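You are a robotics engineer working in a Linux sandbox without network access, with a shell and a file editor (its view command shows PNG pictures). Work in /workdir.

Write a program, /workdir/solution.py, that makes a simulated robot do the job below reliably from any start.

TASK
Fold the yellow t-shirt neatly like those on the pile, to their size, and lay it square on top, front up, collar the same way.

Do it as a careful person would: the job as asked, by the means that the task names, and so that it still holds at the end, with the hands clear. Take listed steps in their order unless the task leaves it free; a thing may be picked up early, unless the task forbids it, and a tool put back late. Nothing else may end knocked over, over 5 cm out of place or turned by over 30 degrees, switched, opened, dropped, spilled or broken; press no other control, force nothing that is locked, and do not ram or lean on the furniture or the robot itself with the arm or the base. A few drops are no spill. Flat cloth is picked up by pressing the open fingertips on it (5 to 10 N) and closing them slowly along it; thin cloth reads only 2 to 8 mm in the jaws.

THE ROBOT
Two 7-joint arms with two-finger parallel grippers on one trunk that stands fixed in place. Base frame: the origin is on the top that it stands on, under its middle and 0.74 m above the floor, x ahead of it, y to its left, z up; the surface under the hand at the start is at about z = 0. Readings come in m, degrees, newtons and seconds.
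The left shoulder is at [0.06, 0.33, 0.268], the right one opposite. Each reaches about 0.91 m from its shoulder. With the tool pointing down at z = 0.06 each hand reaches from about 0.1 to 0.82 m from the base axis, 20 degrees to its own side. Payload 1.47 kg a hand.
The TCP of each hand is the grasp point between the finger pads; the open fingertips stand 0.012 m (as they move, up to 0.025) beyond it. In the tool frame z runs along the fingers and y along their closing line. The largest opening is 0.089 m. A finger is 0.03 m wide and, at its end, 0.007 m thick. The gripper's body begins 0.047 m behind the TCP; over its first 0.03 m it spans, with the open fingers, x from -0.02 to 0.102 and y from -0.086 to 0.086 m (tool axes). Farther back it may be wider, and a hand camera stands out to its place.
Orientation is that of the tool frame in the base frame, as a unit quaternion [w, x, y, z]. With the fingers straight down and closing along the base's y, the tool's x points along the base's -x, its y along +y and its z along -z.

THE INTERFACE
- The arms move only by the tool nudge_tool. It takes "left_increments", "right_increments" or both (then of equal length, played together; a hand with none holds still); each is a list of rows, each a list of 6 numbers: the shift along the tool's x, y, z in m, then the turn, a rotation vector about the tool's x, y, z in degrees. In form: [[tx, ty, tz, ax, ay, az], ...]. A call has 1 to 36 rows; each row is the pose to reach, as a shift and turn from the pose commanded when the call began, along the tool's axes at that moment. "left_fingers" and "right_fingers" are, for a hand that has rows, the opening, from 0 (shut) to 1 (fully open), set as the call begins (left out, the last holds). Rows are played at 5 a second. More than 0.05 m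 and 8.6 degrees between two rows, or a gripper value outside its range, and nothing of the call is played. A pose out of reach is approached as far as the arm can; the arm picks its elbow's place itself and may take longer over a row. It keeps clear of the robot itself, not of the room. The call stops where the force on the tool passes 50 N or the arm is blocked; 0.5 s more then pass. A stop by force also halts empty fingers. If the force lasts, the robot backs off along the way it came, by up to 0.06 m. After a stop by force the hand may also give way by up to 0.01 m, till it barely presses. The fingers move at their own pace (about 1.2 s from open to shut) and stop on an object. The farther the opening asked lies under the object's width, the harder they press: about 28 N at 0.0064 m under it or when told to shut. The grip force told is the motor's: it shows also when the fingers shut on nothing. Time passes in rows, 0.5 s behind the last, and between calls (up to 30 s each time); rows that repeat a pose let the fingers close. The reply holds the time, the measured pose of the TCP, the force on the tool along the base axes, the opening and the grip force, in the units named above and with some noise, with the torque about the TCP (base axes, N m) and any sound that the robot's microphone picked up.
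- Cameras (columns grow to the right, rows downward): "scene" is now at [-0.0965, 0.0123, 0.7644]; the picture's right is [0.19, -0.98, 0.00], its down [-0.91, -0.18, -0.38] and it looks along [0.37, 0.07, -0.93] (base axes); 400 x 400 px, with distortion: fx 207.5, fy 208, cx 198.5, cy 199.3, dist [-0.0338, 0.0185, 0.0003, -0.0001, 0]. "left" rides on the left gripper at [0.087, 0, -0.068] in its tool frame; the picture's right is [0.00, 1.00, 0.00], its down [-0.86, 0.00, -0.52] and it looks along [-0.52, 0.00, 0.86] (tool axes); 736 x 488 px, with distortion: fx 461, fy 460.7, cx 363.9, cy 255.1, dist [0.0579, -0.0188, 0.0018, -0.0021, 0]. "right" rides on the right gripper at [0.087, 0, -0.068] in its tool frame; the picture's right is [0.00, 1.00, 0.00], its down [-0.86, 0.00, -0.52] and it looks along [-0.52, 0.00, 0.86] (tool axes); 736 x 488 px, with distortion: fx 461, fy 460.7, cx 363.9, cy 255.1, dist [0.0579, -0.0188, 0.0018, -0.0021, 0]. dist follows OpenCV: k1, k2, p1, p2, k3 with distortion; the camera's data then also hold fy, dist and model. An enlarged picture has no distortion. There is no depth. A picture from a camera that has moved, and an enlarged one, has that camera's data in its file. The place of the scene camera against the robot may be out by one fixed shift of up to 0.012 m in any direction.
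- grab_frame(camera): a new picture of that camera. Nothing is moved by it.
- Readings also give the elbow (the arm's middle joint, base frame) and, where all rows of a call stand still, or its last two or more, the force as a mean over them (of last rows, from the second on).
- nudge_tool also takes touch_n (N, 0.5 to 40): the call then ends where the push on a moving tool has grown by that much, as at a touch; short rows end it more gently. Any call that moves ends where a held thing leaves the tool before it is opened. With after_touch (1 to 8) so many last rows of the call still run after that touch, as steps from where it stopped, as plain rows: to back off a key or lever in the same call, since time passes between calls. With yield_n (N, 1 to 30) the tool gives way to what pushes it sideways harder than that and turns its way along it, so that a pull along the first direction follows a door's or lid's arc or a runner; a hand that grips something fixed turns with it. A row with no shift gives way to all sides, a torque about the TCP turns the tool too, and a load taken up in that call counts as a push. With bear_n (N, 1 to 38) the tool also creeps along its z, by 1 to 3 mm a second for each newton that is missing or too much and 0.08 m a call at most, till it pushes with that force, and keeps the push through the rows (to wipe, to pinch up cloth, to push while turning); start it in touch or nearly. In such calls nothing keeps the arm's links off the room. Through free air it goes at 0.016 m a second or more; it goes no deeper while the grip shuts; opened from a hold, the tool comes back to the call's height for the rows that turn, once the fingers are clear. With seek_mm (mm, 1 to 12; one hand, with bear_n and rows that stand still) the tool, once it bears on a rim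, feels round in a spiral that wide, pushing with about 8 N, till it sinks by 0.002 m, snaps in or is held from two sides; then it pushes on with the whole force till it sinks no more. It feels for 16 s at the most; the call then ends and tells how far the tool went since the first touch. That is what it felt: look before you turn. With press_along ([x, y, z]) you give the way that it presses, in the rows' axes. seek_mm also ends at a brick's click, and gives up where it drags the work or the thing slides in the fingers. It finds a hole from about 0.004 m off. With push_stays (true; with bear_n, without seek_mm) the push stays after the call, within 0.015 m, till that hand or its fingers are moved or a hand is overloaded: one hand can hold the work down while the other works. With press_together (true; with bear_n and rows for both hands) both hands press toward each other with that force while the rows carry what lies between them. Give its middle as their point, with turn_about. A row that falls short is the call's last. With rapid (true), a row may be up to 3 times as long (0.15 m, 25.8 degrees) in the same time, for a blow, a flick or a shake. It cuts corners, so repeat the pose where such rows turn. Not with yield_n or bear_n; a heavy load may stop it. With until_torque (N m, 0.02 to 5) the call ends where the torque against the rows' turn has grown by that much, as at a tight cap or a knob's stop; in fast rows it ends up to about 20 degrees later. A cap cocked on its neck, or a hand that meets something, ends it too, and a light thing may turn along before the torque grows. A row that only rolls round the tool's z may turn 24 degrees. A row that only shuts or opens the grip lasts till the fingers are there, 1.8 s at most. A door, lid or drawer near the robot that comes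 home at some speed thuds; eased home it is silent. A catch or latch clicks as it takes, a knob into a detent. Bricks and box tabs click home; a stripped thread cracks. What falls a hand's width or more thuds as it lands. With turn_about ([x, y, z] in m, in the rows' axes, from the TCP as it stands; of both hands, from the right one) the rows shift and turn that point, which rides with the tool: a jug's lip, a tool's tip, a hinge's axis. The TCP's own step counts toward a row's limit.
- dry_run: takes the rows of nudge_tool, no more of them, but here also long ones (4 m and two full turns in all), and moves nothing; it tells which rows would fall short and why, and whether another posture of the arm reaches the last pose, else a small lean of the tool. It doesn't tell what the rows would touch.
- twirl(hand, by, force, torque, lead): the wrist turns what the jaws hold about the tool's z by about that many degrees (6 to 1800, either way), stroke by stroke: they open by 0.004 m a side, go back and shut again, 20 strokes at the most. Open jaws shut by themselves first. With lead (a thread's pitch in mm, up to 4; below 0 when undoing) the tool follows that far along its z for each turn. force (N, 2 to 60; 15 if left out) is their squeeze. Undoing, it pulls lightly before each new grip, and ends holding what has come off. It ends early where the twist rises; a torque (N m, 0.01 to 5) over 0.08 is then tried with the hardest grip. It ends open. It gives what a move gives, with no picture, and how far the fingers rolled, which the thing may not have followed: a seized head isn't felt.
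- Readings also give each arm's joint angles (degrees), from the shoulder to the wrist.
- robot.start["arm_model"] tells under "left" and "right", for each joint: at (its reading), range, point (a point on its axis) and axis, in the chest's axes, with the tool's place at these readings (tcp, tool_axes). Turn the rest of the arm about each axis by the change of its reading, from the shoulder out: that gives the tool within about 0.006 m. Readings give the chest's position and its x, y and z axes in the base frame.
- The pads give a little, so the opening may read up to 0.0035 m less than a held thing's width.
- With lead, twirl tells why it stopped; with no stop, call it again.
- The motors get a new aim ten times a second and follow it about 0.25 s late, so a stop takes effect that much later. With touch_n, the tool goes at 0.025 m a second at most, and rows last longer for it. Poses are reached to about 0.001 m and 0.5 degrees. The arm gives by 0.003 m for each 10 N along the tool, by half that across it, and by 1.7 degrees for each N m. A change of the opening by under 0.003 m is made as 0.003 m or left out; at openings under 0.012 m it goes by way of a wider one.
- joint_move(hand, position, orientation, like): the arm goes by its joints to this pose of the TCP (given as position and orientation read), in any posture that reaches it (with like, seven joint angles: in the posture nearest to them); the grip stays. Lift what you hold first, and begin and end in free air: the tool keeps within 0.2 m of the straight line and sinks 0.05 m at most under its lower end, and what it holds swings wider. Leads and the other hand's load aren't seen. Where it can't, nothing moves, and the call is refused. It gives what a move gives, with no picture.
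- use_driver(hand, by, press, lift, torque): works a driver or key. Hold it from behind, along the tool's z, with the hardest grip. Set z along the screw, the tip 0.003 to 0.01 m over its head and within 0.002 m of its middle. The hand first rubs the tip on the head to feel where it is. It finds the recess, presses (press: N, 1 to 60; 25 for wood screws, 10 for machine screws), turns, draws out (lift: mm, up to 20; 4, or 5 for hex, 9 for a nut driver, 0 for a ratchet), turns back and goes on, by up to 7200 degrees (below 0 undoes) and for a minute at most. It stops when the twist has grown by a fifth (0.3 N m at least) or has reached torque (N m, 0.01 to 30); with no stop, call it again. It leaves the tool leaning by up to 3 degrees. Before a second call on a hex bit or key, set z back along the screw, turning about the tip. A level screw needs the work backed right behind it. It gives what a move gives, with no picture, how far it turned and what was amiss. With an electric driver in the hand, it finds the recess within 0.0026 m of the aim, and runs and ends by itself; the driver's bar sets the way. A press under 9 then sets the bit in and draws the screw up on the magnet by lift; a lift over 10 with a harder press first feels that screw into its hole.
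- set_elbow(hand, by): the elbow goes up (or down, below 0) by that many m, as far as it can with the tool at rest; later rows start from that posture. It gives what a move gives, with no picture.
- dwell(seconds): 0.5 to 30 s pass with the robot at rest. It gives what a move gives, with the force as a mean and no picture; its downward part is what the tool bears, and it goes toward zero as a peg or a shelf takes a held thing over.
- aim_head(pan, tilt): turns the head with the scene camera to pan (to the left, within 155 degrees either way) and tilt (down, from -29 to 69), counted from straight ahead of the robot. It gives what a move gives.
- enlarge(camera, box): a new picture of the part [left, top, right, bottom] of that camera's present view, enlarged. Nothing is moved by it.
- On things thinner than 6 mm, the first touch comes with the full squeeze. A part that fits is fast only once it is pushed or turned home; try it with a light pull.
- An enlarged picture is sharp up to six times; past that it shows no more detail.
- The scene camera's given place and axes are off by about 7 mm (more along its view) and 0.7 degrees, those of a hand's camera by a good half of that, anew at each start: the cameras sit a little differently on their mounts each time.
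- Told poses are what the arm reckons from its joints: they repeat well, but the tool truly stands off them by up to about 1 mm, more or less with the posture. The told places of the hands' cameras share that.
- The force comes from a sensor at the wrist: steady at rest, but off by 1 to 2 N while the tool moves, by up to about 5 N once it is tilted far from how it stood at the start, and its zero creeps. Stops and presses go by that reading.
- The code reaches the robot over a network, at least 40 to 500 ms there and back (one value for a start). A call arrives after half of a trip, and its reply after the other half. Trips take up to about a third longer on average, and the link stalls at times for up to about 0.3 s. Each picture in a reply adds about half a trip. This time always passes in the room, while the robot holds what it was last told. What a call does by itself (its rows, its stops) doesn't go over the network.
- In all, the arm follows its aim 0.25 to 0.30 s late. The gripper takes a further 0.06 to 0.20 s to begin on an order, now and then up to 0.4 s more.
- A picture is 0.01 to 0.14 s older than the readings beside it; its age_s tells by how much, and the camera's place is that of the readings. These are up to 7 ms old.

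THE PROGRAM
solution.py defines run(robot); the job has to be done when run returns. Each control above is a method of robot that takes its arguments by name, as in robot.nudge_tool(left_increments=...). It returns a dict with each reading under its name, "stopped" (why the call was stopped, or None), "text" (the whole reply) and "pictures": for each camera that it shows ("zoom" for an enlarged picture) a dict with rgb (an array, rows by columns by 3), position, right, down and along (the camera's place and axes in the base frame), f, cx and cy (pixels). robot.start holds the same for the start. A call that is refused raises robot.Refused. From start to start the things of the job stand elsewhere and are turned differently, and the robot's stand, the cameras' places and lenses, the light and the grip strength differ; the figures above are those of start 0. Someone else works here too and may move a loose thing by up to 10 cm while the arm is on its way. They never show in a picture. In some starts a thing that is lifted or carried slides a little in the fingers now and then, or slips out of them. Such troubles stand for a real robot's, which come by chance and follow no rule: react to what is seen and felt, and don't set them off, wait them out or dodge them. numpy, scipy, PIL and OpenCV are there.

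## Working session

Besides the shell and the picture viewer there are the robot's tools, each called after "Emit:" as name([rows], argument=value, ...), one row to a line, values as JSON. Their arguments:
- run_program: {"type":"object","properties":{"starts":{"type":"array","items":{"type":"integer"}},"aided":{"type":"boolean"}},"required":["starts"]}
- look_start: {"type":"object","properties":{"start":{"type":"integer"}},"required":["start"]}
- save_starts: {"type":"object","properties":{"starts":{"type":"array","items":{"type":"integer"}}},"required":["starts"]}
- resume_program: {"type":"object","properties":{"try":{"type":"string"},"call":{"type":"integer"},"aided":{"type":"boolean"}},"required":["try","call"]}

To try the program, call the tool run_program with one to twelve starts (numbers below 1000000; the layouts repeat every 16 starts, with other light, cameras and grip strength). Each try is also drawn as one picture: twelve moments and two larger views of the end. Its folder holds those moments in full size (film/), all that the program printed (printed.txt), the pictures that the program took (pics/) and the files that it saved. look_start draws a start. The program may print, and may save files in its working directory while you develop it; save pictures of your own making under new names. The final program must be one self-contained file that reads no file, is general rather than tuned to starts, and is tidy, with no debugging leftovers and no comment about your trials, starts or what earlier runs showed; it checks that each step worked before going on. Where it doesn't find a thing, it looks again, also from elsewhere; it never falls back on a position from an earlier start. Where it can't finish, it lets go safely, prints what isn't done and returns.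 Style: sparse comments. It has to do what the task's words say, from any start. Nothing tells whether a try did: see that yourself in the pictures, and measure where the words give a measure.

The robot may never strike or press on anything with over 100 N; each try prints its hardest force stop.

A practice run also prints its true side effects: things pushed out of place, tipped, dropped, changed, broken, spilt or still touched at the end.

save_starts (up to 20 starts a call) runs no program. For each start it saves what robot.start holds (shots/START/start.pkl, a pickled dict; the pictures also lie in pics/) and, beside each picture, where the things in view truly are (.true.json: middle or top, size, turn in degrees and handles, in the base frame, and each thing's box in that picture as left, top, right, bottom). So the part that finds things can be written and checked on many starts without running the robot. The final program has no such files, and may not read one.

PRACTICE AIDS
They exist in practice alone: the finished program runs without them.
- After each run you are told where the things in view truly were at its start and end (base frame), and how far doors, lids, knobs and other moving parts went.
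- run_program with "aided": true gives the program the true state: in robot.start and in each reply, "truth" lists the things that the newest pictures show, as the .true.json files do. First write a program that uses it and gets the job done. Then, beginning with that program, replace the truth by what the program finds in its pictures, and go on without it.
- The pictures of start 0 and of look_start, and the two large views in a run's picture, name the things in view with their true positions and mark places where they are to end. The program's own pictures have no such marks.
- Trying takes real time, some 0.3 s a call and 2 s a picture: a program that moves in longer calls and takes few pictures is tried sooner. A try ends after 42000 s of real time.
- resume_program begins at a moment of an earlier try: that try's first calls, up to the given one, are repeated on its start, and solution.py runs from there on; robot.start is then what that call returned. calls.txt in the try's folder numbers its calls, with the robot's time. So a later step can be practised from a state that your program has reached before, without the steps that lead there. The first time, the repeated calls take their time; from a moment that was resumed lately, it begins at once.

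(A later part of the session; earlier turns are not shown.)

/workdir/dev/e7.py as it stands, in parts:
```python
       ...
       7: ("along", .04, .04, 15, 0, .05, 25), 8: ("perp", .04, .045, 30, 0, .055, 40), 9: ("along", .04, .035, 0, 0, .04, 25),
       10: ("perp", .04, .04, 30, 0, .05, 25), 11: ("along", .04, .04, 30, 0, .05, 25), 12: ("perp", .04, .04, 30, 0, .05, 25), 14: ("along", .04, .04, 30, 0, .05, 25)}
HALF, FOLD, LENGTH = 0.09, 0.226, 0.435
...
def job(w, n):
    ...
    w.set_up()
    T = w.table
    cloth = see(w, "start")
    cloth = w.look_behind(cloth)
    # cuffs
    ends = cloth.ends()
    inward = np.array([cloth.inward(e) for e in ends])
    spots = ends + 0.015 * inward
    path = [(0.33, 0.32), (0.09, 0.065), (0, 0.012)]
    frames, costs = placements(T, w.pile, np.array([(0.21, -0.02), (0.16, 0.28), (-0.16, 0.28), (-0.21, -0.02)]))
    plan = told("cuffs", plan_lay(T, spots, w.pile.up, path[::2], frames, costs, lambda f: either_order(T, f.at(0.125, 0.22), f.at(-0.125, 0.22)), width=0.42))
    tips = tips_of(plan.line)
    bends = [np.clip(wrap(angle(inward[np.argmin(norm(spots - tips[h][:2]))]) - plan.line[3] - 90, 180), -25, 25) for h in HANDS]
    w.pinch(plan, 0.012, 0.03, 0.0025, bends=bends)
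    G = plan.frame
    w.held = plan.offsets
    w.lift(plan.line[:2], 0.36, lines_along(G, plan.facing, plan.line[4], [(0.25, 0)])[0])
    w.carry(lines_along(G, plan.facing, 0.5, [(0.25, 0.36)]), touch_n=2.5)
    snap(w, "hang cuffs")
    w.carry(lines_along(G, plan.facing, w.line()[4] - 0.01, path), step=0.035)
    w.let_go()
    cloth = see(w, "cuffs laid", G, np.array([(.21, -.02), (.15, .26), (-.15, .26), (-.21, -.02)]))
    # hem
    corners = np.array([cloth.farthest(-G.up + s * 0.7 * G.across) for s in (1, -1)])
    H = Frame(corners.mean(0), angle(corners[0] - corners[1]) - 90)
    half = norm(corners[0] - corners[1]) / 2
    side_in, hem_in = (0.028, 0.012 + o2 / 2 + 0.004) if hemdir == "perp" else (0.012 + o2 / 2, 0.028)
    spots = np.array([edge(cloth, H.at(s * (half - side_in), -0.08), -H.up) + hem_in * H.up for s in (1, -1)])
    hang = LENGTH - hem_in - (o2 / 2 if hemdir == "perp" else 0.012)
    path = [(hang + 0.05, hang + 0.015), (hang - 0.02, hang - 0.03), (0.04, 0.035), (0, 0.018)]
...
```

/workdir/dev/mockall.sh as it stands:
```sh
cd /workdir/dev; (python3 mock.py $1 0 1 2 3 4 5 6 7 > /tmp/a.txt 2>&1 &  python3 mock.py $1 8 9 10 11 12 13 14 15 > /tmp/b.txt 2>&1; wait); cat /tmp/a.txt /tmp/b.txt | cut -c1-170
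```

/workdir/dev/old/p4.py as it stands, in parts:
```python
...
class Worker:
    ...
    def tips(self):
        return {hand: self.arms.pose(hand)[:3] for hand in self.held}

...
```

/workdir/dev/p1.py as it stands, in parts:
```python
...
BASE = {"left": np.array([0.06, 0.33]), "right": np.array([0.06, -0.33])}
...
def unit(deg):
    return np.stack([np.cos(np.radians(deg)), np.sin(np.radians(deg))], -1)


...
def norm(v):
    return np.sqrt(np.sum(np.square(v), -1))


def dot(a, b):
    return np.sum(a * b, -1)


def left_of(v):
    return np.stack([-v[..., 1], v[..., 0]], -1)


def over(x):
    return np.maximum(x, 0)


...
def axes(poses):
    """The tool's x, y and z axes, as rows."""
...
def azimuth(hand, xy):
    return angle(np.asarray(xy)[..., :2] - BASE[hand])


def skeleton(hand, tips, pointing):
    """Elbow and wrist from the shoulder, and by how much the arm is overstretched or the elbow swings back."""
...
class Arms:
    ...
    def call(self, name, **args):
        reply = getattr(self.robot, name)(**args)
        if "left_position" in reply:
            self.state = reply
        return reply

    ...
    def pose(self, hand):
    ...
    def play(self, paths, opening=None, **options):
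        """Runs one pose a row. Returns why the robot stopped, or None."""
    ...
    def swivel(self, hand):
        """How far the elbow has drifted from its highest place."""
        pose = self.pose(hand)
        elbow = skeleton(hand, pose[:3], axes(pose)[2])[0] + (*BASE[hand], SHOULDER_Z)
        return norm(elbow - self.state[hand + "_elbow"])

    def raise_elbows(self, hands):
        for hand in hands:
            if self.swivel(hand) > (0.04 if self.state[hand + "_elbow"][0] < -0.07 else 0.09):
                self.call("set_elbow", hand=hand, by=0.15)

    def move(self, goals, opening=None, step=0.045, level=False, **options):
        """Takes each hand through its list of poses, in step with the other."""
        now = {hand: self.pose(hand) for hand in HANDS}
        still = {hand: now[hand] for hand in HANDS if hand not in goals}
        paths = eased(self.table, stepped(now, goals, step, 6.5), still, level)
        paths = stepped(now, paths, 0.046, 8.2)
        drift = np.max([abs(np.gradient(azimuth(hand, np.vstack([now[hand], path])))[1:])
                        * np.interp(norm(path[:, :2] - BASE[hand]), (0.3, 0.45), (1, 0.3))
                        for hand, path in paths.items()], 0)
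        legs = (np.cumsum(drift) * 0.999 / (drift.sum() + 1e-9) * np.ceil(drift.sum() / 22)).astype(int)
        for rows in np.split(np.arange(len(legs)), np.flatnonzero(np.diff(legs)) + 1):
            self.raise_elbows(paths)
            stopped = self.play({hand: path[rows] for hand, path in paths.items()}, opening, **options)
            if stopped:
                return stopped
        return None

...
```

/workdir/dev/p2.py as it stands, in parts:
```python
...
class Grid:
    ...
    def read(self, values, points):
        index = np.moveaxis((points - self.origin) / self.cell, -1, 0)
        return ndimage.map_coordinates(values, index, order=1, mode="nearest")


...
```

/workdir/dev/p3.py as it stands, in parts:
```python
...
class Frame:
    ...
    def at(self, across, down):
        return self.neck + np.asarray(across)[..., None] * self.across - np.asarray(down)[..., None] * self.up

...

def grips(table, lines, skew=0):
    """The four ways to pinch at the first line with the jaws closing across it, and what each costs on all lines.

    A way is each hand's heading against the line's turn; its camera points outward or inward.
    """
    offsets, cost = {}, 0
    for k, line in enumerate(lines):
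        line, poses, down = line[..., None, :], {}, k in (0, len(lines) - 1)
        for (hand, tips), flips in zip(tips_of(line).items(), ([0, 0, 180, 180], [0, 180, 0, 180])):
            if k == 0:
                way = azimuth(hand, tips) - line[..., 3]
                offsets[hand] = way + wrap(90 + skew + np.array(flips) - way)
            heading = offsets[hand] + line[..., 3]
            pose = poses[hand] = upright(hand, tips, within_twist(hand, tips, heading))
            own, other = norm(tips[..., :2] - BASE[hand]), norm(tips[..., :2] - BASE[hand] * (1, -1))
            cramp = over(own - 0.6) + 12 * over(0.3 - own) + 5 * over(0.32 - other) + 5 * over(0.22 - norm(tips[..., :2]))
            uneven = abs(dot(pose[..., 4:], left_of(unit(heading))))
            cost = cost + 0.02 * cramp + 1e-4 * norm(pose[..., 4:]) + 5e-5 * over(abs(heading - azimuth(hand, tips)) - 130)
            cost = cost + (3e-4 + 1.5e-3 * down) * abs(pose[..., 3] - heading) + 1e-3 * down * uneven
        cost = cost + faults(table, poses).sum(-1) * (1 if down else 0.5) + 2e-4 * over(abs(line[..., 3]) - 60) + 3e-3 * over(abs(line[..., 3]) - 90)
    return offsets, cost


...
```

```bash
cd /workdir; grep -B14 -A4 "^#28" runs/012_start2/log.txt | cut -c1-170; grep -A4 "^#30" runs/012_start5/log.txt | cut -c1-400;  grep -B6 -A6 "^#29" runs/012_start8/log.txt | cut -c1-170; python3 - <<'E'
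import cv2,numpy as np,glob
fs=[sorted(glob.glob(f'/workdir/runs/012_start{n}/film/*'))[k] for n,k in ((2,3),(5,4),(8,3),(1,10))]
print(fs); cv2.imwrite('/tmp/m.png',np.hstack([cv2.imread(f) for f in fs]))
E
```

```text
   l 0.354 0.113 0.122 h105 l(0,0) F[0.2, 0.3, 0.0] w0.0888 g0 q[4, -15, 31, 145, 10, 48, 133] sw0.04 ex0.02
   r 0.422 -0.092 0.121 h125 l(0,0) F[-0.1, 0.4, 0.5] w0.0888 g0 q[27, 0, 5, 132, 0, 48, -91] sw0.00 ex0.10
#24 {'left_fingers': 0.34, 'right_fingers': 0.34} rows=1 t=32.3 real=116 
   l 0.353 0.112 0.120 h105 l(0,0) F[0.3, 0.0, -0.1] w0.0300 g0 q[4, -15, 31, 145, 10, 48, 133] sw0.04 ex0.02
   r 0.422 -0.094 0.120 h125 l(0,0) F[-0.4, 0.4, 0.0] w0.0297 g0 q[27, 0, 5, 132, 0, 48, -92] sw0.00 ex0.10
#25 {} rows=17 t=36.6 real=129 
   l 0.491 -0.171 0.361 h90 l(7,-9) F[-0.2, -0.1, 0.5] w0.0300 g0 q[31, 35, 35, 49, -21, 87, 147] sw0.04 ex0.22
   r 0.490 -0.389 0.360 h90 l(-0,0) F[-0.1, 0.2, 0.2] w0.0297 g0 q[15, -8, -20, 99, -2, 88, -95] sw0.01 ex0.07
#26 {} rows=3 t=37.8 real=133 
   l 0.490 -0.070 0.360 h90 l(-0,-0) F[0.2, 0.1, 0.3] w0.0300 g0 q[24, 31, 34, 52, -16, 100, 140] sw0.03 ex0.22
   r 0.490 -0.490 0.361 h90 l(-0,0) F[-0.4, 0.5, 0.0] w0.0297 g0 q[9, -3, -28, 94, -1, 88, -109] sw0.01 ex0.09
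#27 {} rows=9 t=40.3 real=142 
   l 0.331 -0.075 0.119 h90 l(0,-0) F[0.1, 0.4, 0.1] w0.0300 g0 q[17, 11, 40, 120, -9, 50, 153] sw0.04 ex0.14
   r 0.330 -0.485 0.119 h90 l(-0,0) F[-0.3, -0.3, 0.1] w0.0297 g0 q[2, -28, -32, 154, -18, 51, -104] sw0.08 ex-0.04
#28 {} rows=2 t=41.8 real=146 stopped in row 2 (right hand): the arm was blocked (forearm on something outside); the commanded pose is now the measured one
   l 0.252 -0.075 0.121 h90 l(-0,0) F[0.1, 0.3, 0.3] w0.0300 g0 q[20, 3, 44, 128, -3, 49, 157] sw0.01 ex0.10
   r 0.255 -0.485 0.120 h91 l(-4,1) F[-0.1, 0.5, 0.4] w0.0297 g0 q[-5, -40, -31, 160, -24, 62, -108] sw0.11 ex-0.10
   SHORT left [ 0.012 -0.     0.001  0.162 -0.244  0.405] left joints allow a turn about the tool's z of: [360.0, -10.0] | right joints allow a turn about the tool's z of
   SHORT right [ 0.015 -0.    -0.     0.73   0.766 -1.096] left joints allow a turn about the tool's z of: [360.0, -10.0] | right joints allow a turn about the tool's z o
#30 {} rows=2 t=51.0 real=175 stopped in row 2 (right hand): the arm was blocked (forearm on something outside); the commanded pose is now the measured one
   l 0.234 -0.077 0.120 h90 l(0,0) F[0.1, -0.2, 0.0] w0.0296 g0 q[4, 2, 62, 130, -3, 48, 159] sw0.01 ex0.10
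   r 0.237 -0.485 0.120 h91 l(-7,3) F[0.2, -0.3, 0.4] w0.0296 g0 q[-14, -38, -24, 160, -18, 64, -114] sw0.08 ex-0.09
   SHORT left [ 0.014 -0.001 -0.    -0.162  0.     0.162] left joints allow a turn about the tool's z of: [360.0, -10.0] | right joints allow a turn about the tool's z of: [340.0, -110.0] | the right forearm leant on something, up to 66 N | hardest press of base, trunk or arm so far: 65 N | stops so far: 1 | stopped in row 2 (right hand): the arm was blocked (forearm on something outside); the com
   SHORT right [ 0.017 -0.001  0.     0.568  1.448 -0.837] left joints allow a turn about the tool's z of: [360.0, -10.0] | right joints allow a turn about the tool's z of: [340.0, -110.0] | the right forearm leant on something, up to 66 N | hardest press of base, trunk or arm so far: 65 N | stops so far: 1 | stopped in row 2 (right hand): the arm was blocked (forearm on something outside); the co
#27 {} rows=9 t=39.5 real=135 
   l 0.285 -0.136 0.149 h-80 l(-0,0) F[-0.1, 0.2, -0.1] w0.0304 g0 q[58, 12, 6, 110, -1, 57, -14] sw0.01 ex0.11
   r 0.358 -0.540 0.148 h-80 l(0,0) F[0.0, -0.1, -0.3] w0.0296 g0 q[-47, -16, 11, 143, 4, 52, 41] sw0.02 ex0.04
#28 {} rows=3 t=42.1 real=143 
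   l 0.166 -0.158 0.121 h-80 l(-0,-0) F[-0.1, 0.1, 0.0] w0.0304 g0 q[41, 13, 37, 117, -10, 51, 5] sw0.04 ex0.12
   r 0.237 -0.563 0.120 h-80 l(0,0) F[0.5, 0.2, 0.0] w0.0296 g0 q[-53, -29, 0, 158, 0, 50, 27] sw0.00 ex0.00
#29 {} rows=1 t=43.8 real=149 
   l 0.165 -0.157 0.122 h-80 l(-0,-0) F[-0.1, -0.1, 0.0] w0.0304 g0 q[41, 13, 37, 117, -10, 51, 5] sw0.04 ex0.12
   r 0.236 -0.563 0.149 h-80 l(0,0) F[0.4, 0.2, -0.1] w0.0296 g0 q[-53, -32, 0, 155, 0, 56, 27] sw0.00 ex-0.01
   SHORT left [-0.001  0.    -0.028 -0.908  1.012  0.703] left hand out of reach, approached as far as the arm can: row 1 (row 1: the arm would meet the other arm; short 
#30 joint_move left t=46.3 real=156 
   l 0.399 0.301 0.330 h-80 l(-0,0) F[-0.1, -0.2, -0.1] w0.0304 g0 q[6, -26, 0, 121, 0, 85, -74] sw0.00 ex-0.02
   r 0.237 -0.563 0.149 h-80 l(0,0) F[0.3, 0.3, -0.1] w0.0296 g0 q[-53, -32, 0, 155, 0, 56, 27] sw0.00 ex-0.01
['/workdir/runs/012_start2/film/03_27s.png', '/workdir/runs/012_start5/film/04_43s.png', '/workdir/runs/012_start8/film/03_29s.png', '/workdir/runs/012_start1/film/10_140s.png']
```

View /tmp/m.png

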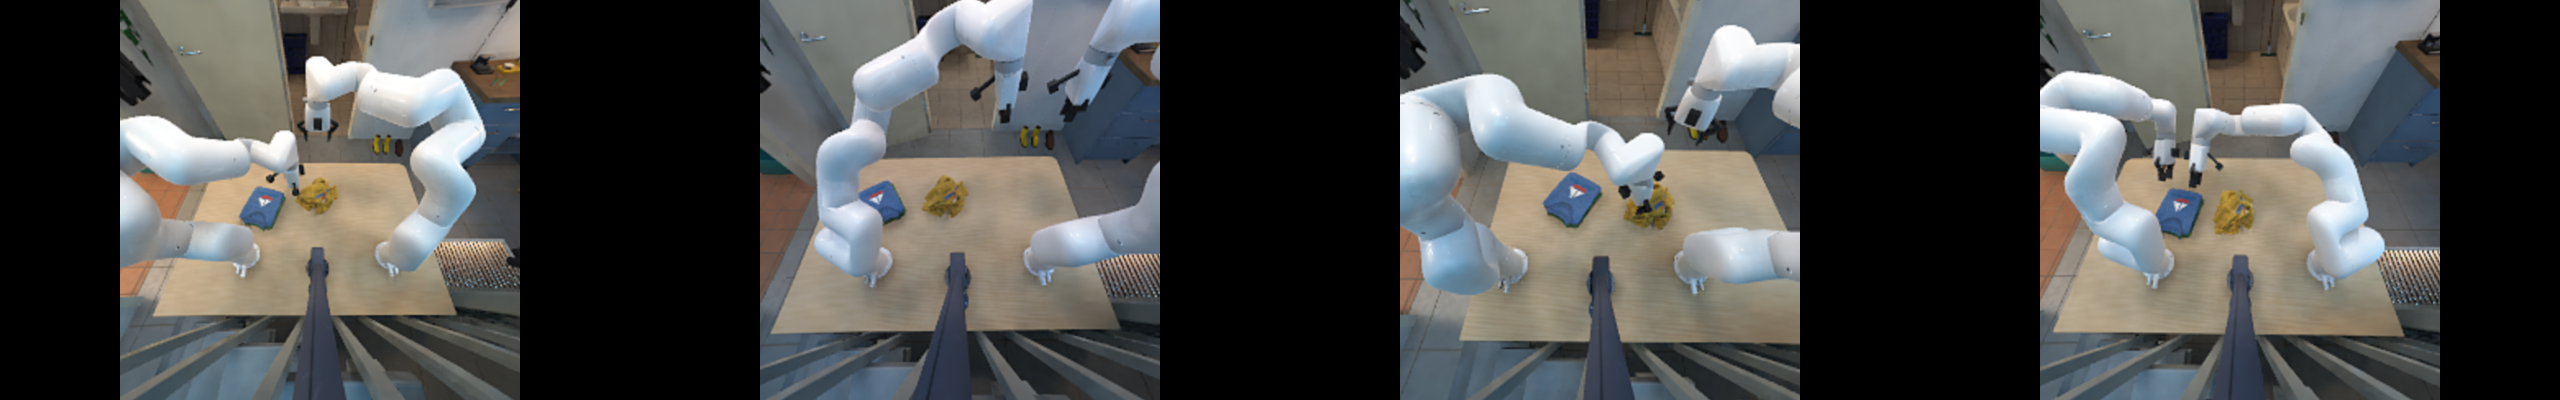

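```bash
cd /workdir/dev; python3 - <<'E'
s=open('p3.py').read()
a=s.index("            own, other = norm"); b=s.index("            cost = cost + (3e-4 + 1.5e-3")
s=s[:a]+'''            uneven = abs(dot(pose[..., 4:], left_of(unit(heading))))
            cost = cost + cramp(hand, tips) + 1e-4 * norm(pose[..., 4:]) + 5e-5 * over(abs(heading - azimuth(hand, tips)) - 130)
'''+s[b:]
s=s.replace('''def grips(''','''def cramp(hand, tips):
    """How much too near the robot the fingertips are for the elbow to stay in front."""
    own, other, post = (norm(tips[..., :2] - at) for at in (BASE[hand], BASE[hand] * (1, -1), 0))
    return (0.02 * over(own - 0.6) + 0.25 * over(0.31 - own) + over(0.27 - own)
            + 0.1 * over(0.32 - other) + over(0.26 - other) + 0.1 * over(0.22 - post))


def grips(''')
open('p3.py','w').write(s)
s=open('p1.py').read()
a=s.index("    def raise_elbows"); b=s.index("    def move(")
s=s[:a]+'''    def raise_elbows(self, paths):
        """Takes the drift out of an elbow that could swing back into the room on this path."""
        for hand, path in paths.items():
            room = skeleton(hand, path[:, :3], axes(path)[:, 2])[0][:, 0].min() + BASE[hand][0]
            if self.swivel(hand) > np.clip(room + 0.03, 0.025, 0.09):
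                self.call("set_elbow", hand=hand, by=0.15)

'''+s[b:]
s=s.replace('''            self.raise_elbows(paths)
            stopped = self.play({hand: path[rows] for hand, path in paths.items()}, opening, **options)''','''            leg = {hand: path[rows] for hand, path in paths.items()}
            self.raise_elbows(leg)
            stopped = self.play(leg, opening, **options)''')
open('p1.py','w').write(s)
s=open('e7.py').read()
s=s.replace("path = [(0.33, 0.32), (0.09, 0.065), (0, 0.012)]","path = [(0.27, 0.32), (0.05, 0.1), (0, 0.02)]")
s=s.replace("np.array([(0.21, -0.02), (0.16, 0.28), (-0.16, 0.28), (-0.21, -0.02)])","np.array([(0.21, -0.02), (0.16, 0.23), (-0.16, 0.23), (-0.21, -0.02)])")
s=s.replace("f.at(0.125, 0.22), f.at(-0.125, 0.22)","f.at(0.125, 0.18), f.at(-0.125, 0.18)")
s=s.replace("[(0.25, 0)]","[(0.22, 0)]").replace("[(0.25, 0.36)]","[(0.22, 0.36)]").replace("(.15, .26), (-.15, .26)","(.15, .22), (-.15, .22)")
open('e7.py','w').write(s)
E
bash mockall.sh e7.py | grep -v "PLAN \(side\)" | grep -v ^done | sed 's/{.*}//'
```

```text
0 sim 123 cpu 11
   PLAN cuffs cost 0.205 [ 0.259  0.19   0.    43.752  0.215]  [ 0.64 -0.18] 0.0 1.0
   PLAN hem cost 0.041 [ 0.454 -0.18   0.     0.     0.244]  [0.44 0.38] 90.0 -1.0
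   PLAN pile cost 0.323 [  0.445   0.039   0.    -29.834   0.138]  [ 0.129 -0.158] 180.0 -1.0
1 sim 124 cpu 12
   PLAN cuffs cost 0.022 [ 0.286  0.035  0.    53.829  0.215]  [ 0.26 -0.24] -160.0 -1.0
   PLAN hem cost 0.039 [ 0.434 -0.177  0.    19.885  0.244]  [ 0.44 -0.26] -60.0 1.0
   PLAN pile cost 0.395 [  0.394  -0.113   0.    -40.034   0.138]  [0.373 0.262] 346.0 1.0
      FAULTS [0.    0.    0.    0.    0.    0.006 0.    0.    0.   ] #47  rows=10 t=112.5 real=22 
2 sim 124 cpu 11
   PLAN cuffs cost 0.018 [ 0.373  0.005  0.    11.327  0.213]  [ 0.3  -0.26] -180.0 -1.0
   PLAN hem cost 0.037 [ 0.493 -0.259  0.     0.     0.236]  [ 0.46 -0.28] -60.0 1.0
   PLAN pile cost 0.378 [  0.374  -0.093   0.    -40.034   0.138]  [0.384 0.266] 344.0 1.0
3 sim 120 cpu 13
   PLAN cuffs cost 0.017 [ 0.287 -0.122  0.    24.253  0.214]  [ 0.26 -0.3 ] -170.0 -1.0
   PLAN hem cost 0.052 [ 0.45  -0.266  0.    10.359  0.245]  [ 0.44 -0.34] -70.0 1.0
   PLAN pile cost 0.174 [  0.367  -0.076   0.    -29.961   0.139]  [0.425 0.262] 23.0 1.0
4 sim 122 cpu 10
   PLAN cuffs cost 0.027 [ 0.244 -0.017  0.    42.131  0.214]  [ 0.26 -0.24] -160.0 -1.0
   PLAN hem cost 0.055 [ 0.429 -0.179  0.    19.885  0.244]  [ 0.44 -0.24] -60.0 1.0
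   PLAN pile cost 0.315 [  0.377  -0.109   0.    -40.034   0.138]  [0.398 0.316] 3.0 1.0
5 sim 123 cpu 13
   PLAN cuffs cost 0.010 [ 0.355  0.058  0.    28.069  0.213]  [ 0.28 -0.24] -160.0 -1.0
   PLAN hem cost 0.024 [ 0.461 -0.174  0.    19.885  0.226]  [ 0.48 -0.3 ] -60.0 1.0
   PLAN pile cost 0.285 [  0.367  -0.121   0.    -40.034   0.138]  [0.406 0.41 ] 29.0 1.0
6 sim 119 cpu 10
   PLAN cuffs cost 0.051 [ 0.296 -0.147  0.    85.427  0.214]  [0.6  0.02] 40.0 1.0
   PLAN hem cost 0.041 [ 0.456 -0.1    0.    40.135  0.244]  [0.3  0.12] 130.0 -1.0
   PLAN pile cost 0.122 [  0.446  -0.021   0.    -29.834   0.138]  [ 0.337 -0.434] 211.0 -1.0
7 sim 119 cpu 6
   PLAN cuffs cost 0.033 [ 0.198 -0.092  0.    69.957  0.214]  [0.56 0.04] 50.0 1.0
   PLAN hem cost 0.068 [ 0.437 -0.107  0.    49.622  0.236]  [0.28 0.18] 130.0 -1.0
   PLAN pile cost 0.199 [  0.466  -0.021   0.    -29.834   0.138]  [ 0.336 -0.407] 243.0 -1.0
8 sim 120 cpu 8
   PLAN cuffs cost 0.012 [ 0.303 -0.203  0.    25.786  0.214]  [ 0.28 -0.3 ] -170.0 -1.0
   PLAN hem cost 0.080 [ 0.462 -0.268  0.    10.361  0.243]  [ 0.48 -0.4 ] -70.0 1.0
   PLAN pile cost 0.140 [  0.441  -0.254   0.    -60.148   0.138]  [0.409 0.074] 328.0 1.0
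9 sim 128 cpu 7
   PLAN cuffs cost 0.099 [ 0.209 -0.176  0.    36.809  0.215]  [ 0.26 -0.36] -180.0 -1.0
   PLAN hem cost 0.090 [ 0.453 -0.36   0.     0.     0.236]  [ 0.42 -0.42] -80.0 1.0
   PLAN pile cost 0.304 [  0.412  -0.263   0.    -70.038   0.139]  [0.326 0.109] 348.0 1.0
10 sim 127 cpu 8
   PLAN cuffs cost 0.034 [ 0.28   0.015  0.    31.94   0.213]  [ 0.24 -0.3 ] -170.0 -1.0
   PLAN hem cost 0.139 [ 0.422 -0.268  0.    10.361  0.243]  [ 0.4  -0.42] -80.0 1.0
   PLAN pile cost 0.357 [  0.394  -0.242   0.    -70.038   0.139]  [0.378 0.296] 19.0 1.0
      FAULTS [0.    0.006 0.    0.    0.    0.    0.    0.    0.   ] #48  rows=5 t=112.4 real=23 
      FAULTS [0.    0.009 0.    0.    0.    0.    0.    0.    0.001] #49  rows=12 t=115.5 real=23 
11 sim 130 cpu 9
   PLAN cuffs cost 0.023 [ 0.305 -0.011  0.    19.773  0.212]  [ 0.26 -0.36] -180.0 -1.0
   PLAN hem cost 0.106 [ 0.453 -0.36   0.     0.     0.236]  [ 0.4  -0.42] -80.0 1.0
   PLAN pile cost 0.386 [  0.394  -0.242   0.    -70.038   0.139]  [0.391 0.329] 2.0 1.0
12 sim 140 cpu 15
      FAULTS [0.    0.    0.    0.    0.    0.    0.041 0.    0.   ] #1  rows=3 t=1.3 real=32 
   PLAN cuffs cost 0.061 [ 0.266 -0.051  0.    36.301  0.216]  [ 0.22 -0.3 ] -170.0 -1.0
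      FAULTS [0.   0.   0.   0.   0.   0.   0.   0.01 0.  ] #11  rows=11 t=29.3 real=34 
   PLAN hem cost 0.260 [ 0.402 -0.268  0.    10.361  0.243]  [ 0.34 -0.44] -80.0 1.0
   PLAN pile cost 0.493 [  0.391  -0.379   0.    -89.968   0.139]  [0.371 0.28 ] 2.0 1.0
      FAULTS [0.    0.009 0.    0.    0.    0.    0.    0.    0.   ] #53  rows=4 t=126.9 real=46 
      FAULTS [0.    0.012 0.    0.    0.    0.    0.    0.    0.002] #54  rows=21 t=131.8 real=47 
13 sim 122 cpu 16
   PLAN cuffs cost 0.246 [ 0.21   0.154  0.    48.734  0.216]  [ 0.66 -0.16] 0.0 1.0
   PLAN hem cost 0.035 [ 0.466 -0.16   0.     0.     0.236]  [0.44 0.38] 90.0 -1.0
   PLAN pile cost 0.217 [  0.468   0.043   0.    -29.834   0.138]  [ 0.176 -0.158] 180.0 -1.0
14 sim 121 cpu 10
   PLAN cuffs cost 0.011 [ 0.287 -0.151  0.    32.799  0.216]  [ 0.3  -0.32] -180.0 -1.0
   PLAN hem cost 0.047 [ 0.493 -0.32   0.     0.     0.236]  [ 0.46 -0.4 ] -70.0 1.0
   PLAN pile cost 0.115 [  0.419  -0.235   0.    -60.148   0.138]  [0.356 0.114] 23.0 1.0
15 sim 117 cpu 13
   PLAN cuffs cost 0.147 [ 0.292  0.257  0.    30.812  0.214]  [0.62 0.32] -10.0 1.0
   PLAN hem cost 0.050 [  0.442   0.351   0.    -10.361   0.243]  [0.44 0.42] 100.0 -1.0
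   PLAN pile cost 0.150 [  0.475   0.144   0.    -40.002   0.137]  [ 0.175 -0.073] 196.0 -1.0
```

```bash
cd /workdir/dev; sed -i 's/14: ("along", .04, .04, 30, 0, .05, 25)/14: ("along", .04, .035, 0, 0, .04, 25)/' e7.py; (cat p1.py p2.py p3.py p4.py dbg.py e7.py; echo "GHOST = False") > ../solution.py
```

```text
(no output)
```

Emit:
run_program(starts=[0,1,2,3,4,5,6,7,8,13,14,15], aided=true)

```text
start 0: the program ran to its end; ended at 242 s after 125 calls; force stops 0; side effects: none; picture: runs/013_start0/film.png
truly, at the start (base frame, m): yellow t-shirt middle [0.257, 0.192, 0.031], its own corners (two of the hem, then the upper outer ends) [[0.227, 0.175, 0.008], [0.254, 0.173, 0.001], [0.329, 0.116, 0.001], [0.214, 0.286, 0.002]], the middle of its top edge [0.297, 0.216, 0.002], 21% lying open; folded blue t-shirt middle [0.219, -0.158, 0.031], turned -90.0 degrees; folded green t-shirt middle [0.229, -0.155, 0.01], turned -92.0 degrees
truly, at the end (base frame, m): yellow t-shirt middle [0.185, -0.164, 0.056], its own corners (two of the hem, then the upper outer ends) [[0.282, -0.144, 0.046], [0.284, -0.237, 0.044], [0.222, -0.102, 0.065], [0.245, -0.174, 0.05]], the middle of its top edge [0.276, -0.197, 0.052], 25% lying open; folded blue t-shirt middle [0.219, -0.158, 0.031], turned -90.0 degrees; folded green t-shirt middle [0.229, -0.155, 0.01], turned -92.0 degrees
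done

start 1: the program ran to its end; ended at 214 s after 125 calls; force stops 0; side effects: none; picture: runs/013_start1/film.png
truly, at the start (base frame, m): yellow t-shirt middle [0.288, 0.033, 0.031], its own corners (two of the hem, then the upper outer ends) [[0.314, 0.054, 0.008], [0.288, 0.052, 0.001], [0.205, 0.096, 0.001], [0.346, -0.053, 0.002]], the middle of its top edge [0.252, 0.003, 0.002], 21% lying open; folded blue t-shirt middle [0.286, 0.284, 0.031], turned 76.0 degrees; folded green t-shirt middle [0.276, 0.284, 0.01], turned 73.0 degrees
truly, at the end (base frame, m): yellow t-shirt middle [0.293, 0.28, 0.058], its own corners (two of the hem, then the upper outer ends) [[0.195, 0.284, 0.047], [0.239, 0.347, 0.054], [0.235, 0.248, 0.058], [0.257, 0.308, 0.056]], the middle of its top edge [0.186, 0.301, 0.043], 26% lying open; folded blue t-shirt middle [0.286, 0.284, 0.031], turned 76.0 degrees; folded green t-shirt middle [0.276, 0.284, 0.01], turned 73.0 degrees
done

start 2: the program ran to its end; ended at 206 s after 124 calls; force stops 0; side effects: none; picture: runs/013_start2/film.png
truly, at the start (base frame, m): yellow t-shirt middle [0.373, 0.003, 0.031], its own corners (two of the hem, then the upper outer ends) [[0.407, 0.001, 0.008], [0.386, 0.017, 0.001], [0.353, 0.105, 0.001], [0.358, -0.1, 0.002]], the middle of its top edge [0.326, 0.004, 0.002], 21% lying open; folded blue t-shirt middle [0.302, 0.289, 0.031], turned 74.0 degrees; folded green t-shirt middle [0.293, 0.288, 0.01], turned 71.0 degrees
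truly, at the end (base frame, m): yellow t-shirt middle [0.311, 0.288, 0.059], its own corners (two of the hem, then the upper outer ends) [[0.195, 0.285, 0.043], [0.255, 0.363, 0.051], [0.256, 0.254, 0.073], [0.279, 0.324, 0.055]], the middle of its top edge [0.202, 0.301, 0.044], 25% lying open; folded blue t-shirt middle [0.302, 0.289, 0.031], turned 74.0 degrees; folded green t-shirt middle [0.293, 0.288, 0.01], turned 71.0 degrees
done

start 3: the program ran to its end; ended at 235 s after 122 calls; force stops 0; side effects: none; picture: runs/013_start3/film.png
truly, at the start (base frame, m): yellow t-shirt middle [0.288, -0.124, 0.031], its own corners (two of the hem, then the upper outer ends) [[0.322, -0.119, 0.008], [0.298, -0.108, 0.001], [0.247, -0.029, 0.001], [0.297, -0.228, 0.002]], the middle of its top edge [0.242, -0.133, 0.002], 22% lying open; folded blue t-shirt middle [0.342, 0.227, 0.031], turned 113.0 degrees; folded green t-shirt middle [0.334, 0.22, 0.01], turned 111.0 degrees
truly, at the end (base frame, m): yellow t-shirt middle [0.379, 0.26, 0.059], its own corners (two of the hem, then the upper outer ends) [[0.3, 0.212, 0.049], [0.268, 0.293, 0.045], [0.353, 0.202, 0.075], [0.332, 0.27, 0.047]], the middle of its top edge [0.279, 0.207, 0.043], 26% lying open; folded blue t-shirt middle [0.358, 0.252, 0.031], turned 112.0 degrees; folded green t-shirt middle [0.348, 0.24, 0.01], turned 109.0 degrees
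done

start 4: the program ran to its end; ended at 238 s after 119 calls; force stops 0; side effects: none; picture: runs/013_start4/film.png
truly, at the start (base frame, m): yellow t-shirt middle [0.245, -0.019, 0.031], its own corners (two of the hem, then the upper outer ends) [[0.275, -0.003, 0.008], [0.249, 0.0, 0.001], [0.176, 0.059, 0.001], [0.285, -0.114, 0.002]], the middle of its top edge [0.204, -0.041, 0.002], 21% lying open; folded blue t-shirt middle [0.313, 0.312, 0.031], turned 93.0 degrees; folded green t-shirt middle [0.302, 0.307, 0.01], turned 90.0 degrees
truly, at the end (base frame, m): yellow t-shirt middle [0.327, 0.315, 0.059], its own corners (two of the hem, then the upper outer ends) [[0.253, 0.286, 0.052], [0.25, 0.342, 0.047], [0.274, 0.268, 0.071], [0.287, 0.312, 0.052]], the middle of its top edge [0.216, 0.298, 0.043], 27% lying open; folded blue t-shirt middle [0.313, 0.312, 0.031], turned 93.0 degrees; folded green t-shirt middle [0.302, 0.307, 0.01], turned 90.0 degrees
done

start 5: the program ran to its end; ended at 217 s after 121 calls; force stops 0; side effects: none; picture: runs/013_start5/film.png
truly, at the start (base frame, m): yellow t-shirt middle [0.357, 0.056, 0.031], its own corners (two of the hem, then the upper outer ends) [[0.39, 0.064, 0.008], [0.366, 0.074, 0.001], [0.31, 0.149, 0.001], [0.373, -0.046, 0.002]], the middle of its top edge [0.312, 0.045, 0.002], 21% lying open; folded blue t-shirt middle [0.325, 0.365, 0.031], turned 119.0 degrees; folded green t-shirt middle [0.319, 0.36, 0.01], turned 117.0 degrees
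truly, at the end (base frame, m): yellow t-shirt middle [0.333, 0.367, 0.054], its own corners (two of the hem, then the upper outer ends) [[0.271, 0.275, 0.046], [0.21, 0.412, 0.045], [0.268, 0.366, 0.057], [0.269, 0.361, 0.047]], the middle of its top edge [0.239, 0.294, 0.043], 30% lying open; folded blue t-shirt middle [0.325, 0.365, 0.031], turned 119.0 degrees; folded green t-shirt middle [0.319, 0.36, 0.01], turned 117.0 degrees
done

start 6: the program ran to its end; ended at 213 s after 107 calls; force stops 0; side effects: none; picture: runs/013_start6/film.png
truly, at the start (base frame, m): yellow t-shirt middle [0.294, -0.147, 0.031], its own corners (two of the hem, then the upper outer ends) [[0.282, -0.179, 0.008], [0.304, -0.163, 0.001], [0.397, -0.156, 0.001], [0.199, -0.104, 0.002]], the middle of its top edge [0.308, -0.102, 0.002], 21% lying open; folded blue t-shirt middle [0.412, -0.389, 0.031], turned -59.0 degrees; folded green t-shirt middle [0.419, -0.382, 0.01], turned -62.0 degrees
truly, at the end (base frame, m): yellow t-shirt middle [0.376, -0.419, 0.057], its own corners (two of the hem, then the upper outer ends) [[0.445, -0.319, 0.052], [0.456, -0.41, 0.058], [0.369, -0.352, 0.063], [0.425, -0.43, 0.055]], the middle of its top edge [0.442, -0.333, 0.054], 25% lying open; folded blue t-shirt middle [0.404, -0.407, 0.031], turned -58.0 degrees; folded green t-shirt middle [0.419, -0.384, 0.01], turned -62.0 degrees
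done

start 7: the program ran to its end; ended at 201 s after 107 calls; force stops 0; side effects: none; picture: runs/013_start7/film.png
truly, at the start (base frame, m): yellow t-shirt middle [0.196, -0.092, 0.031], its own corners (two of the hem, then the upper outer ends) [[0.176, -0.12, 0.008], [0.201, -0.11, 0.001], [0.293, -0.129, 0.001], [0.116, -0.026, 0.002]], the middle of its top edge [0.222, -0.053, 0.002], 21% lying open; folded blue t-shirt middle [0.377, -0.327, 0.031], turned -27.0 degrees; folded green t-shirt middle [0.376, -0.313, 0.01], turned -29.0 degrees
truly, at the end (base frame, m): yellow t-shirt middle [0.368, -0.338, 0.061], its own corners (two of the hem, then the upper outer ends) [[0.321, -0.243, 0.056], [0.392, -0.245, 0.048], [0.349, -0.291, 0.06], [0.393, -0.35, 0.064]], the middle of its top edge [0.412, -0.252, 0.059], 23% lying open; folded blue t-shirt middle [0.377, -0.327, 0.031], turned -27.0 degrees; folded green t-shirt middle [0.376, -0.313, 0.01], turned -29.0 degrees
done

start 8: the program crashed; ended at 195 s after 103 calls; force stops 0; side effects: none; picture: runs/013_start8/film.png
truly, at the start (base frame, m): yellow t-shirt middle [0.304, -0.205, 0.031], its own corners (two of the hem, then the upper outer ends) [[0.338, -0.199, 0.008], [0.313, -0.188, 0.001], [0.26, -0.111, 0.001], [0.316, -0.308, 0.002]], the middle of its top edge [0.259, -0.216, 0.002], 21% lying open; folded blue t-shirt middle [0.335, 0.12, 0.031], turned 58.0 degrees; folded green t-shirt middle [0.327, 0.118, 0.01], turned 55.0 degrees
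truly, at the end (base frame, m): yellow t-shirt middle [0.326, 0.019, 0.046], its own corners (two of the hem, then the upper outer ends) [[0.352, -0.035, 0.045], [0.364, 0.039, 0.058], [0.399, -0.006, 0.019], [0.3, 0.028, 0.029]], the middle of its top edge [0.263, -0.041, 0.002], 20% lying open; folded blue t-shirt middle [0.335, 0.12, 0.031], turned 58.0 degrees; folded green t-shirt middle [0.327, 0.118, 0.01], turned 55.0 degrees
failed row 1 steps farther than a row can; nothing moved
Traceback (most recent call last):
  File "solution.py", line 1001, in run
    job(w, n)
    ~~~^^^^^^
  File "solution.py", line 987, in job
    w.lift(plan.line[:2], PILE_TOP + 0.24, lines[0])
    ~~~~~~^^^^^^^^^^^^^^^^^^^^^^^^^^^^^^^^^^^^^^^^^^
  File "solution.py", line 804, in lift
    self.carry([joined(now[:2] + 0.5 * way, 0.5 * high, *now[3:]), joined(toward, high, *now[3:]),
    ~~~~~~~~~~^^^^^^^^^^^^^^^^^^^^^^^^^^^^^^^^^^^^^^^^^^^^^^^^^^^^^^^^^^^^^^^^^^^^^^^^^^^^^^^^^^^^
  File "solution.py", line 797, in carry
    self.go(goals, **options)
    ~~~~~~~^^^^^^^^^^^^^^^^^^
  File "solution.py", line 679, in go
    self.check_arrival(goals, self.arms.move(goals, **options))
                              ~~~~~~~~~~~~~~^^^^^^^^^^^^^^^^^^
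  File "solution.py", line 265, in move
    stopped = self.play(leg, opening, **options)
  File "solution.py", line 849, in play
    out = _play(self, paths, opening, **options)
  File "solution.py", line 234, in play
    stopped = self.call("nudge_tool", **args)["stopped"]
              ~~~~~~~~~^^^^^^^^^^^^^^^^^^^^^^
  File "solution.py", line 837, in call
    reply = _call(self, name, **args)
  File "solution.py", line 194, in call
    reply = getattr(self.robot, name)(**args)
Refused: row 1 steps farther than a row can; nothing moved

During handling of the above exception, another exception occurred:

Traceback (most recent call last):
  File "solution.py", line 1006, in run
    w.held = dict.fromkeys(HANDS); w.let_go(); see(w, "failed")
                                               ~~~^^^^^^^^^^^^^
  File "solution.py", line 883, in see
    cloth = w.look()
  File "solution.py", line 711, in look
    self.pile = self.eyes.pile()
                ~~~~~~~~~~~~~~^^
  File "solution.py", line 521, in pile
    raise Trouble("the front of the pile's top shirt is hidden")
<run_path>.Trouble: the front of the pile's top shirt is hidden

start 13: the program ran to its end; ended at 265 s after 127 calls; force stops 0; side effects: none; picture: runs/013_start13/film.png
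truly, at the start (base frame, m): yellow t-shirt middle [0.208, 0.156, 0.031], its own corners (two of the hem, then the upper outer ends) [[0.18, 0.137, 0.008], [0.207, 0.137, 0.001], [0.286, 0.086, 0.001], [0.158, 0.246, 0.002]], the middle of its top edge [0.247, 0.183, 0.002], 22% lying open; folded blue t-shirt middle [0.261, -0.158, 0.031], turned -90.0 degrees; folded green t-shirt middle [0.271, -0.154, 0.01], turned -92.0 degrees
truly, at the end (base frame, m): yellow t-shirt middle [0.238, -0.162, 0.054], its own corners (two of the hem, then the upper outer ends) [[0.323, -0.049, 0.044], [0.344, -0.182, 0.05], [0.301, -0.131, 0.047], [0.289, -0.184, 0.061]], the middle of its top edge [0.347, -0.18, 0.052], 30% lying open; folded blue t-shirt middle [0.261, -0.158, 0.031], turned -90.0 degrees; folded green t-shirt middle [0.271, -0.154, 0.01], turned -92.0 degrees
done

start 14: the program ran to its end; ended at 251 s after 128 calls; force stops 0; side effects: none; picture: runs/013_start14/film.png
truly, at the start (base frame, m): yellow t-shirt middle [0.288, -0.153, 0.031], its own corners (two of the hem, then the upper outer ends) [[0.32, -0.143, 0.008], [0.295, -0.136, 0.001], [0.233, -0.065, 0.001], [0.312, -0.254, 0.002]], the middle of its top edge [0.244, -0.169, 0.002], 21% lying open; folded blue t-shirt middle [0.273, 0.079, 0.031], turned 113.0 degrees; folded green t-shirt middle [0.266, 0.071, 0.01], turned 110.0 degrees
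truly, at the end (base frame, m): yellow t-shirt middle [0.284, 0.083, 0.057], its own corners (two of the hem, then the upper outer ends) [[0.2, 0.029, 0.049], [0.187, 0.138, 0.059], [0.226, 0.068, 0.062], [0.219, 0.093, 0.05]], the middle of its top edge [0.182, 0.039, 0.043], 28% lying open; folded blue t-shirt middle [0.274, 0.085, 0.031], turned 109.0 degrees; folded green t-shirt middle [0.266, 0.074, 0.01], turned 109.0 degrees
done

start 15: the program ran to its end; ended at 242 s after 115 calls; force stops 0; side effects: none; picture: runs/013_start15/film.png
truly, at the start (base frame, m): yellow t-shirt middle [0.291, 0.259, 0.031], its own corners (two of the hem, then the upper outer ends) [[0.258, 0.25, 0.008], [0.283, 0.242, 0.001], [0.343, 0.17, 0.001], [0.27, 0.361, 0.002]], the middle of its top edge [0.336, 0.274, 0.002], 22% lying open; folded blue t-shirt middle [0.264, -0.048, 0.031], turned -74.0 degrees; folded green t-shirt middle [0.274, -0.036, 0.01], turned -77.0 degrees
truly, at the end (base frame, m): yellow t-shirt middle [0.24, -0.053, 0.06], its own corners (two of the hem, then the upper outer ends) [[0.27, 0.065, 0.044], [0.339, -0.039, 0.047], [0.252, 0.002, 0.053], [0.298, -0.058, 0.076]], the middle of its top edge [0.343, -0.049, 0.047], 25% lying open; folded blue t-shirt middle [0.264, -0.048, 0.031], turned -74.0 degrees; folded green t-shirt middle [0.274, -0.036, 0.01], turned -77.0 degrees
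done
```

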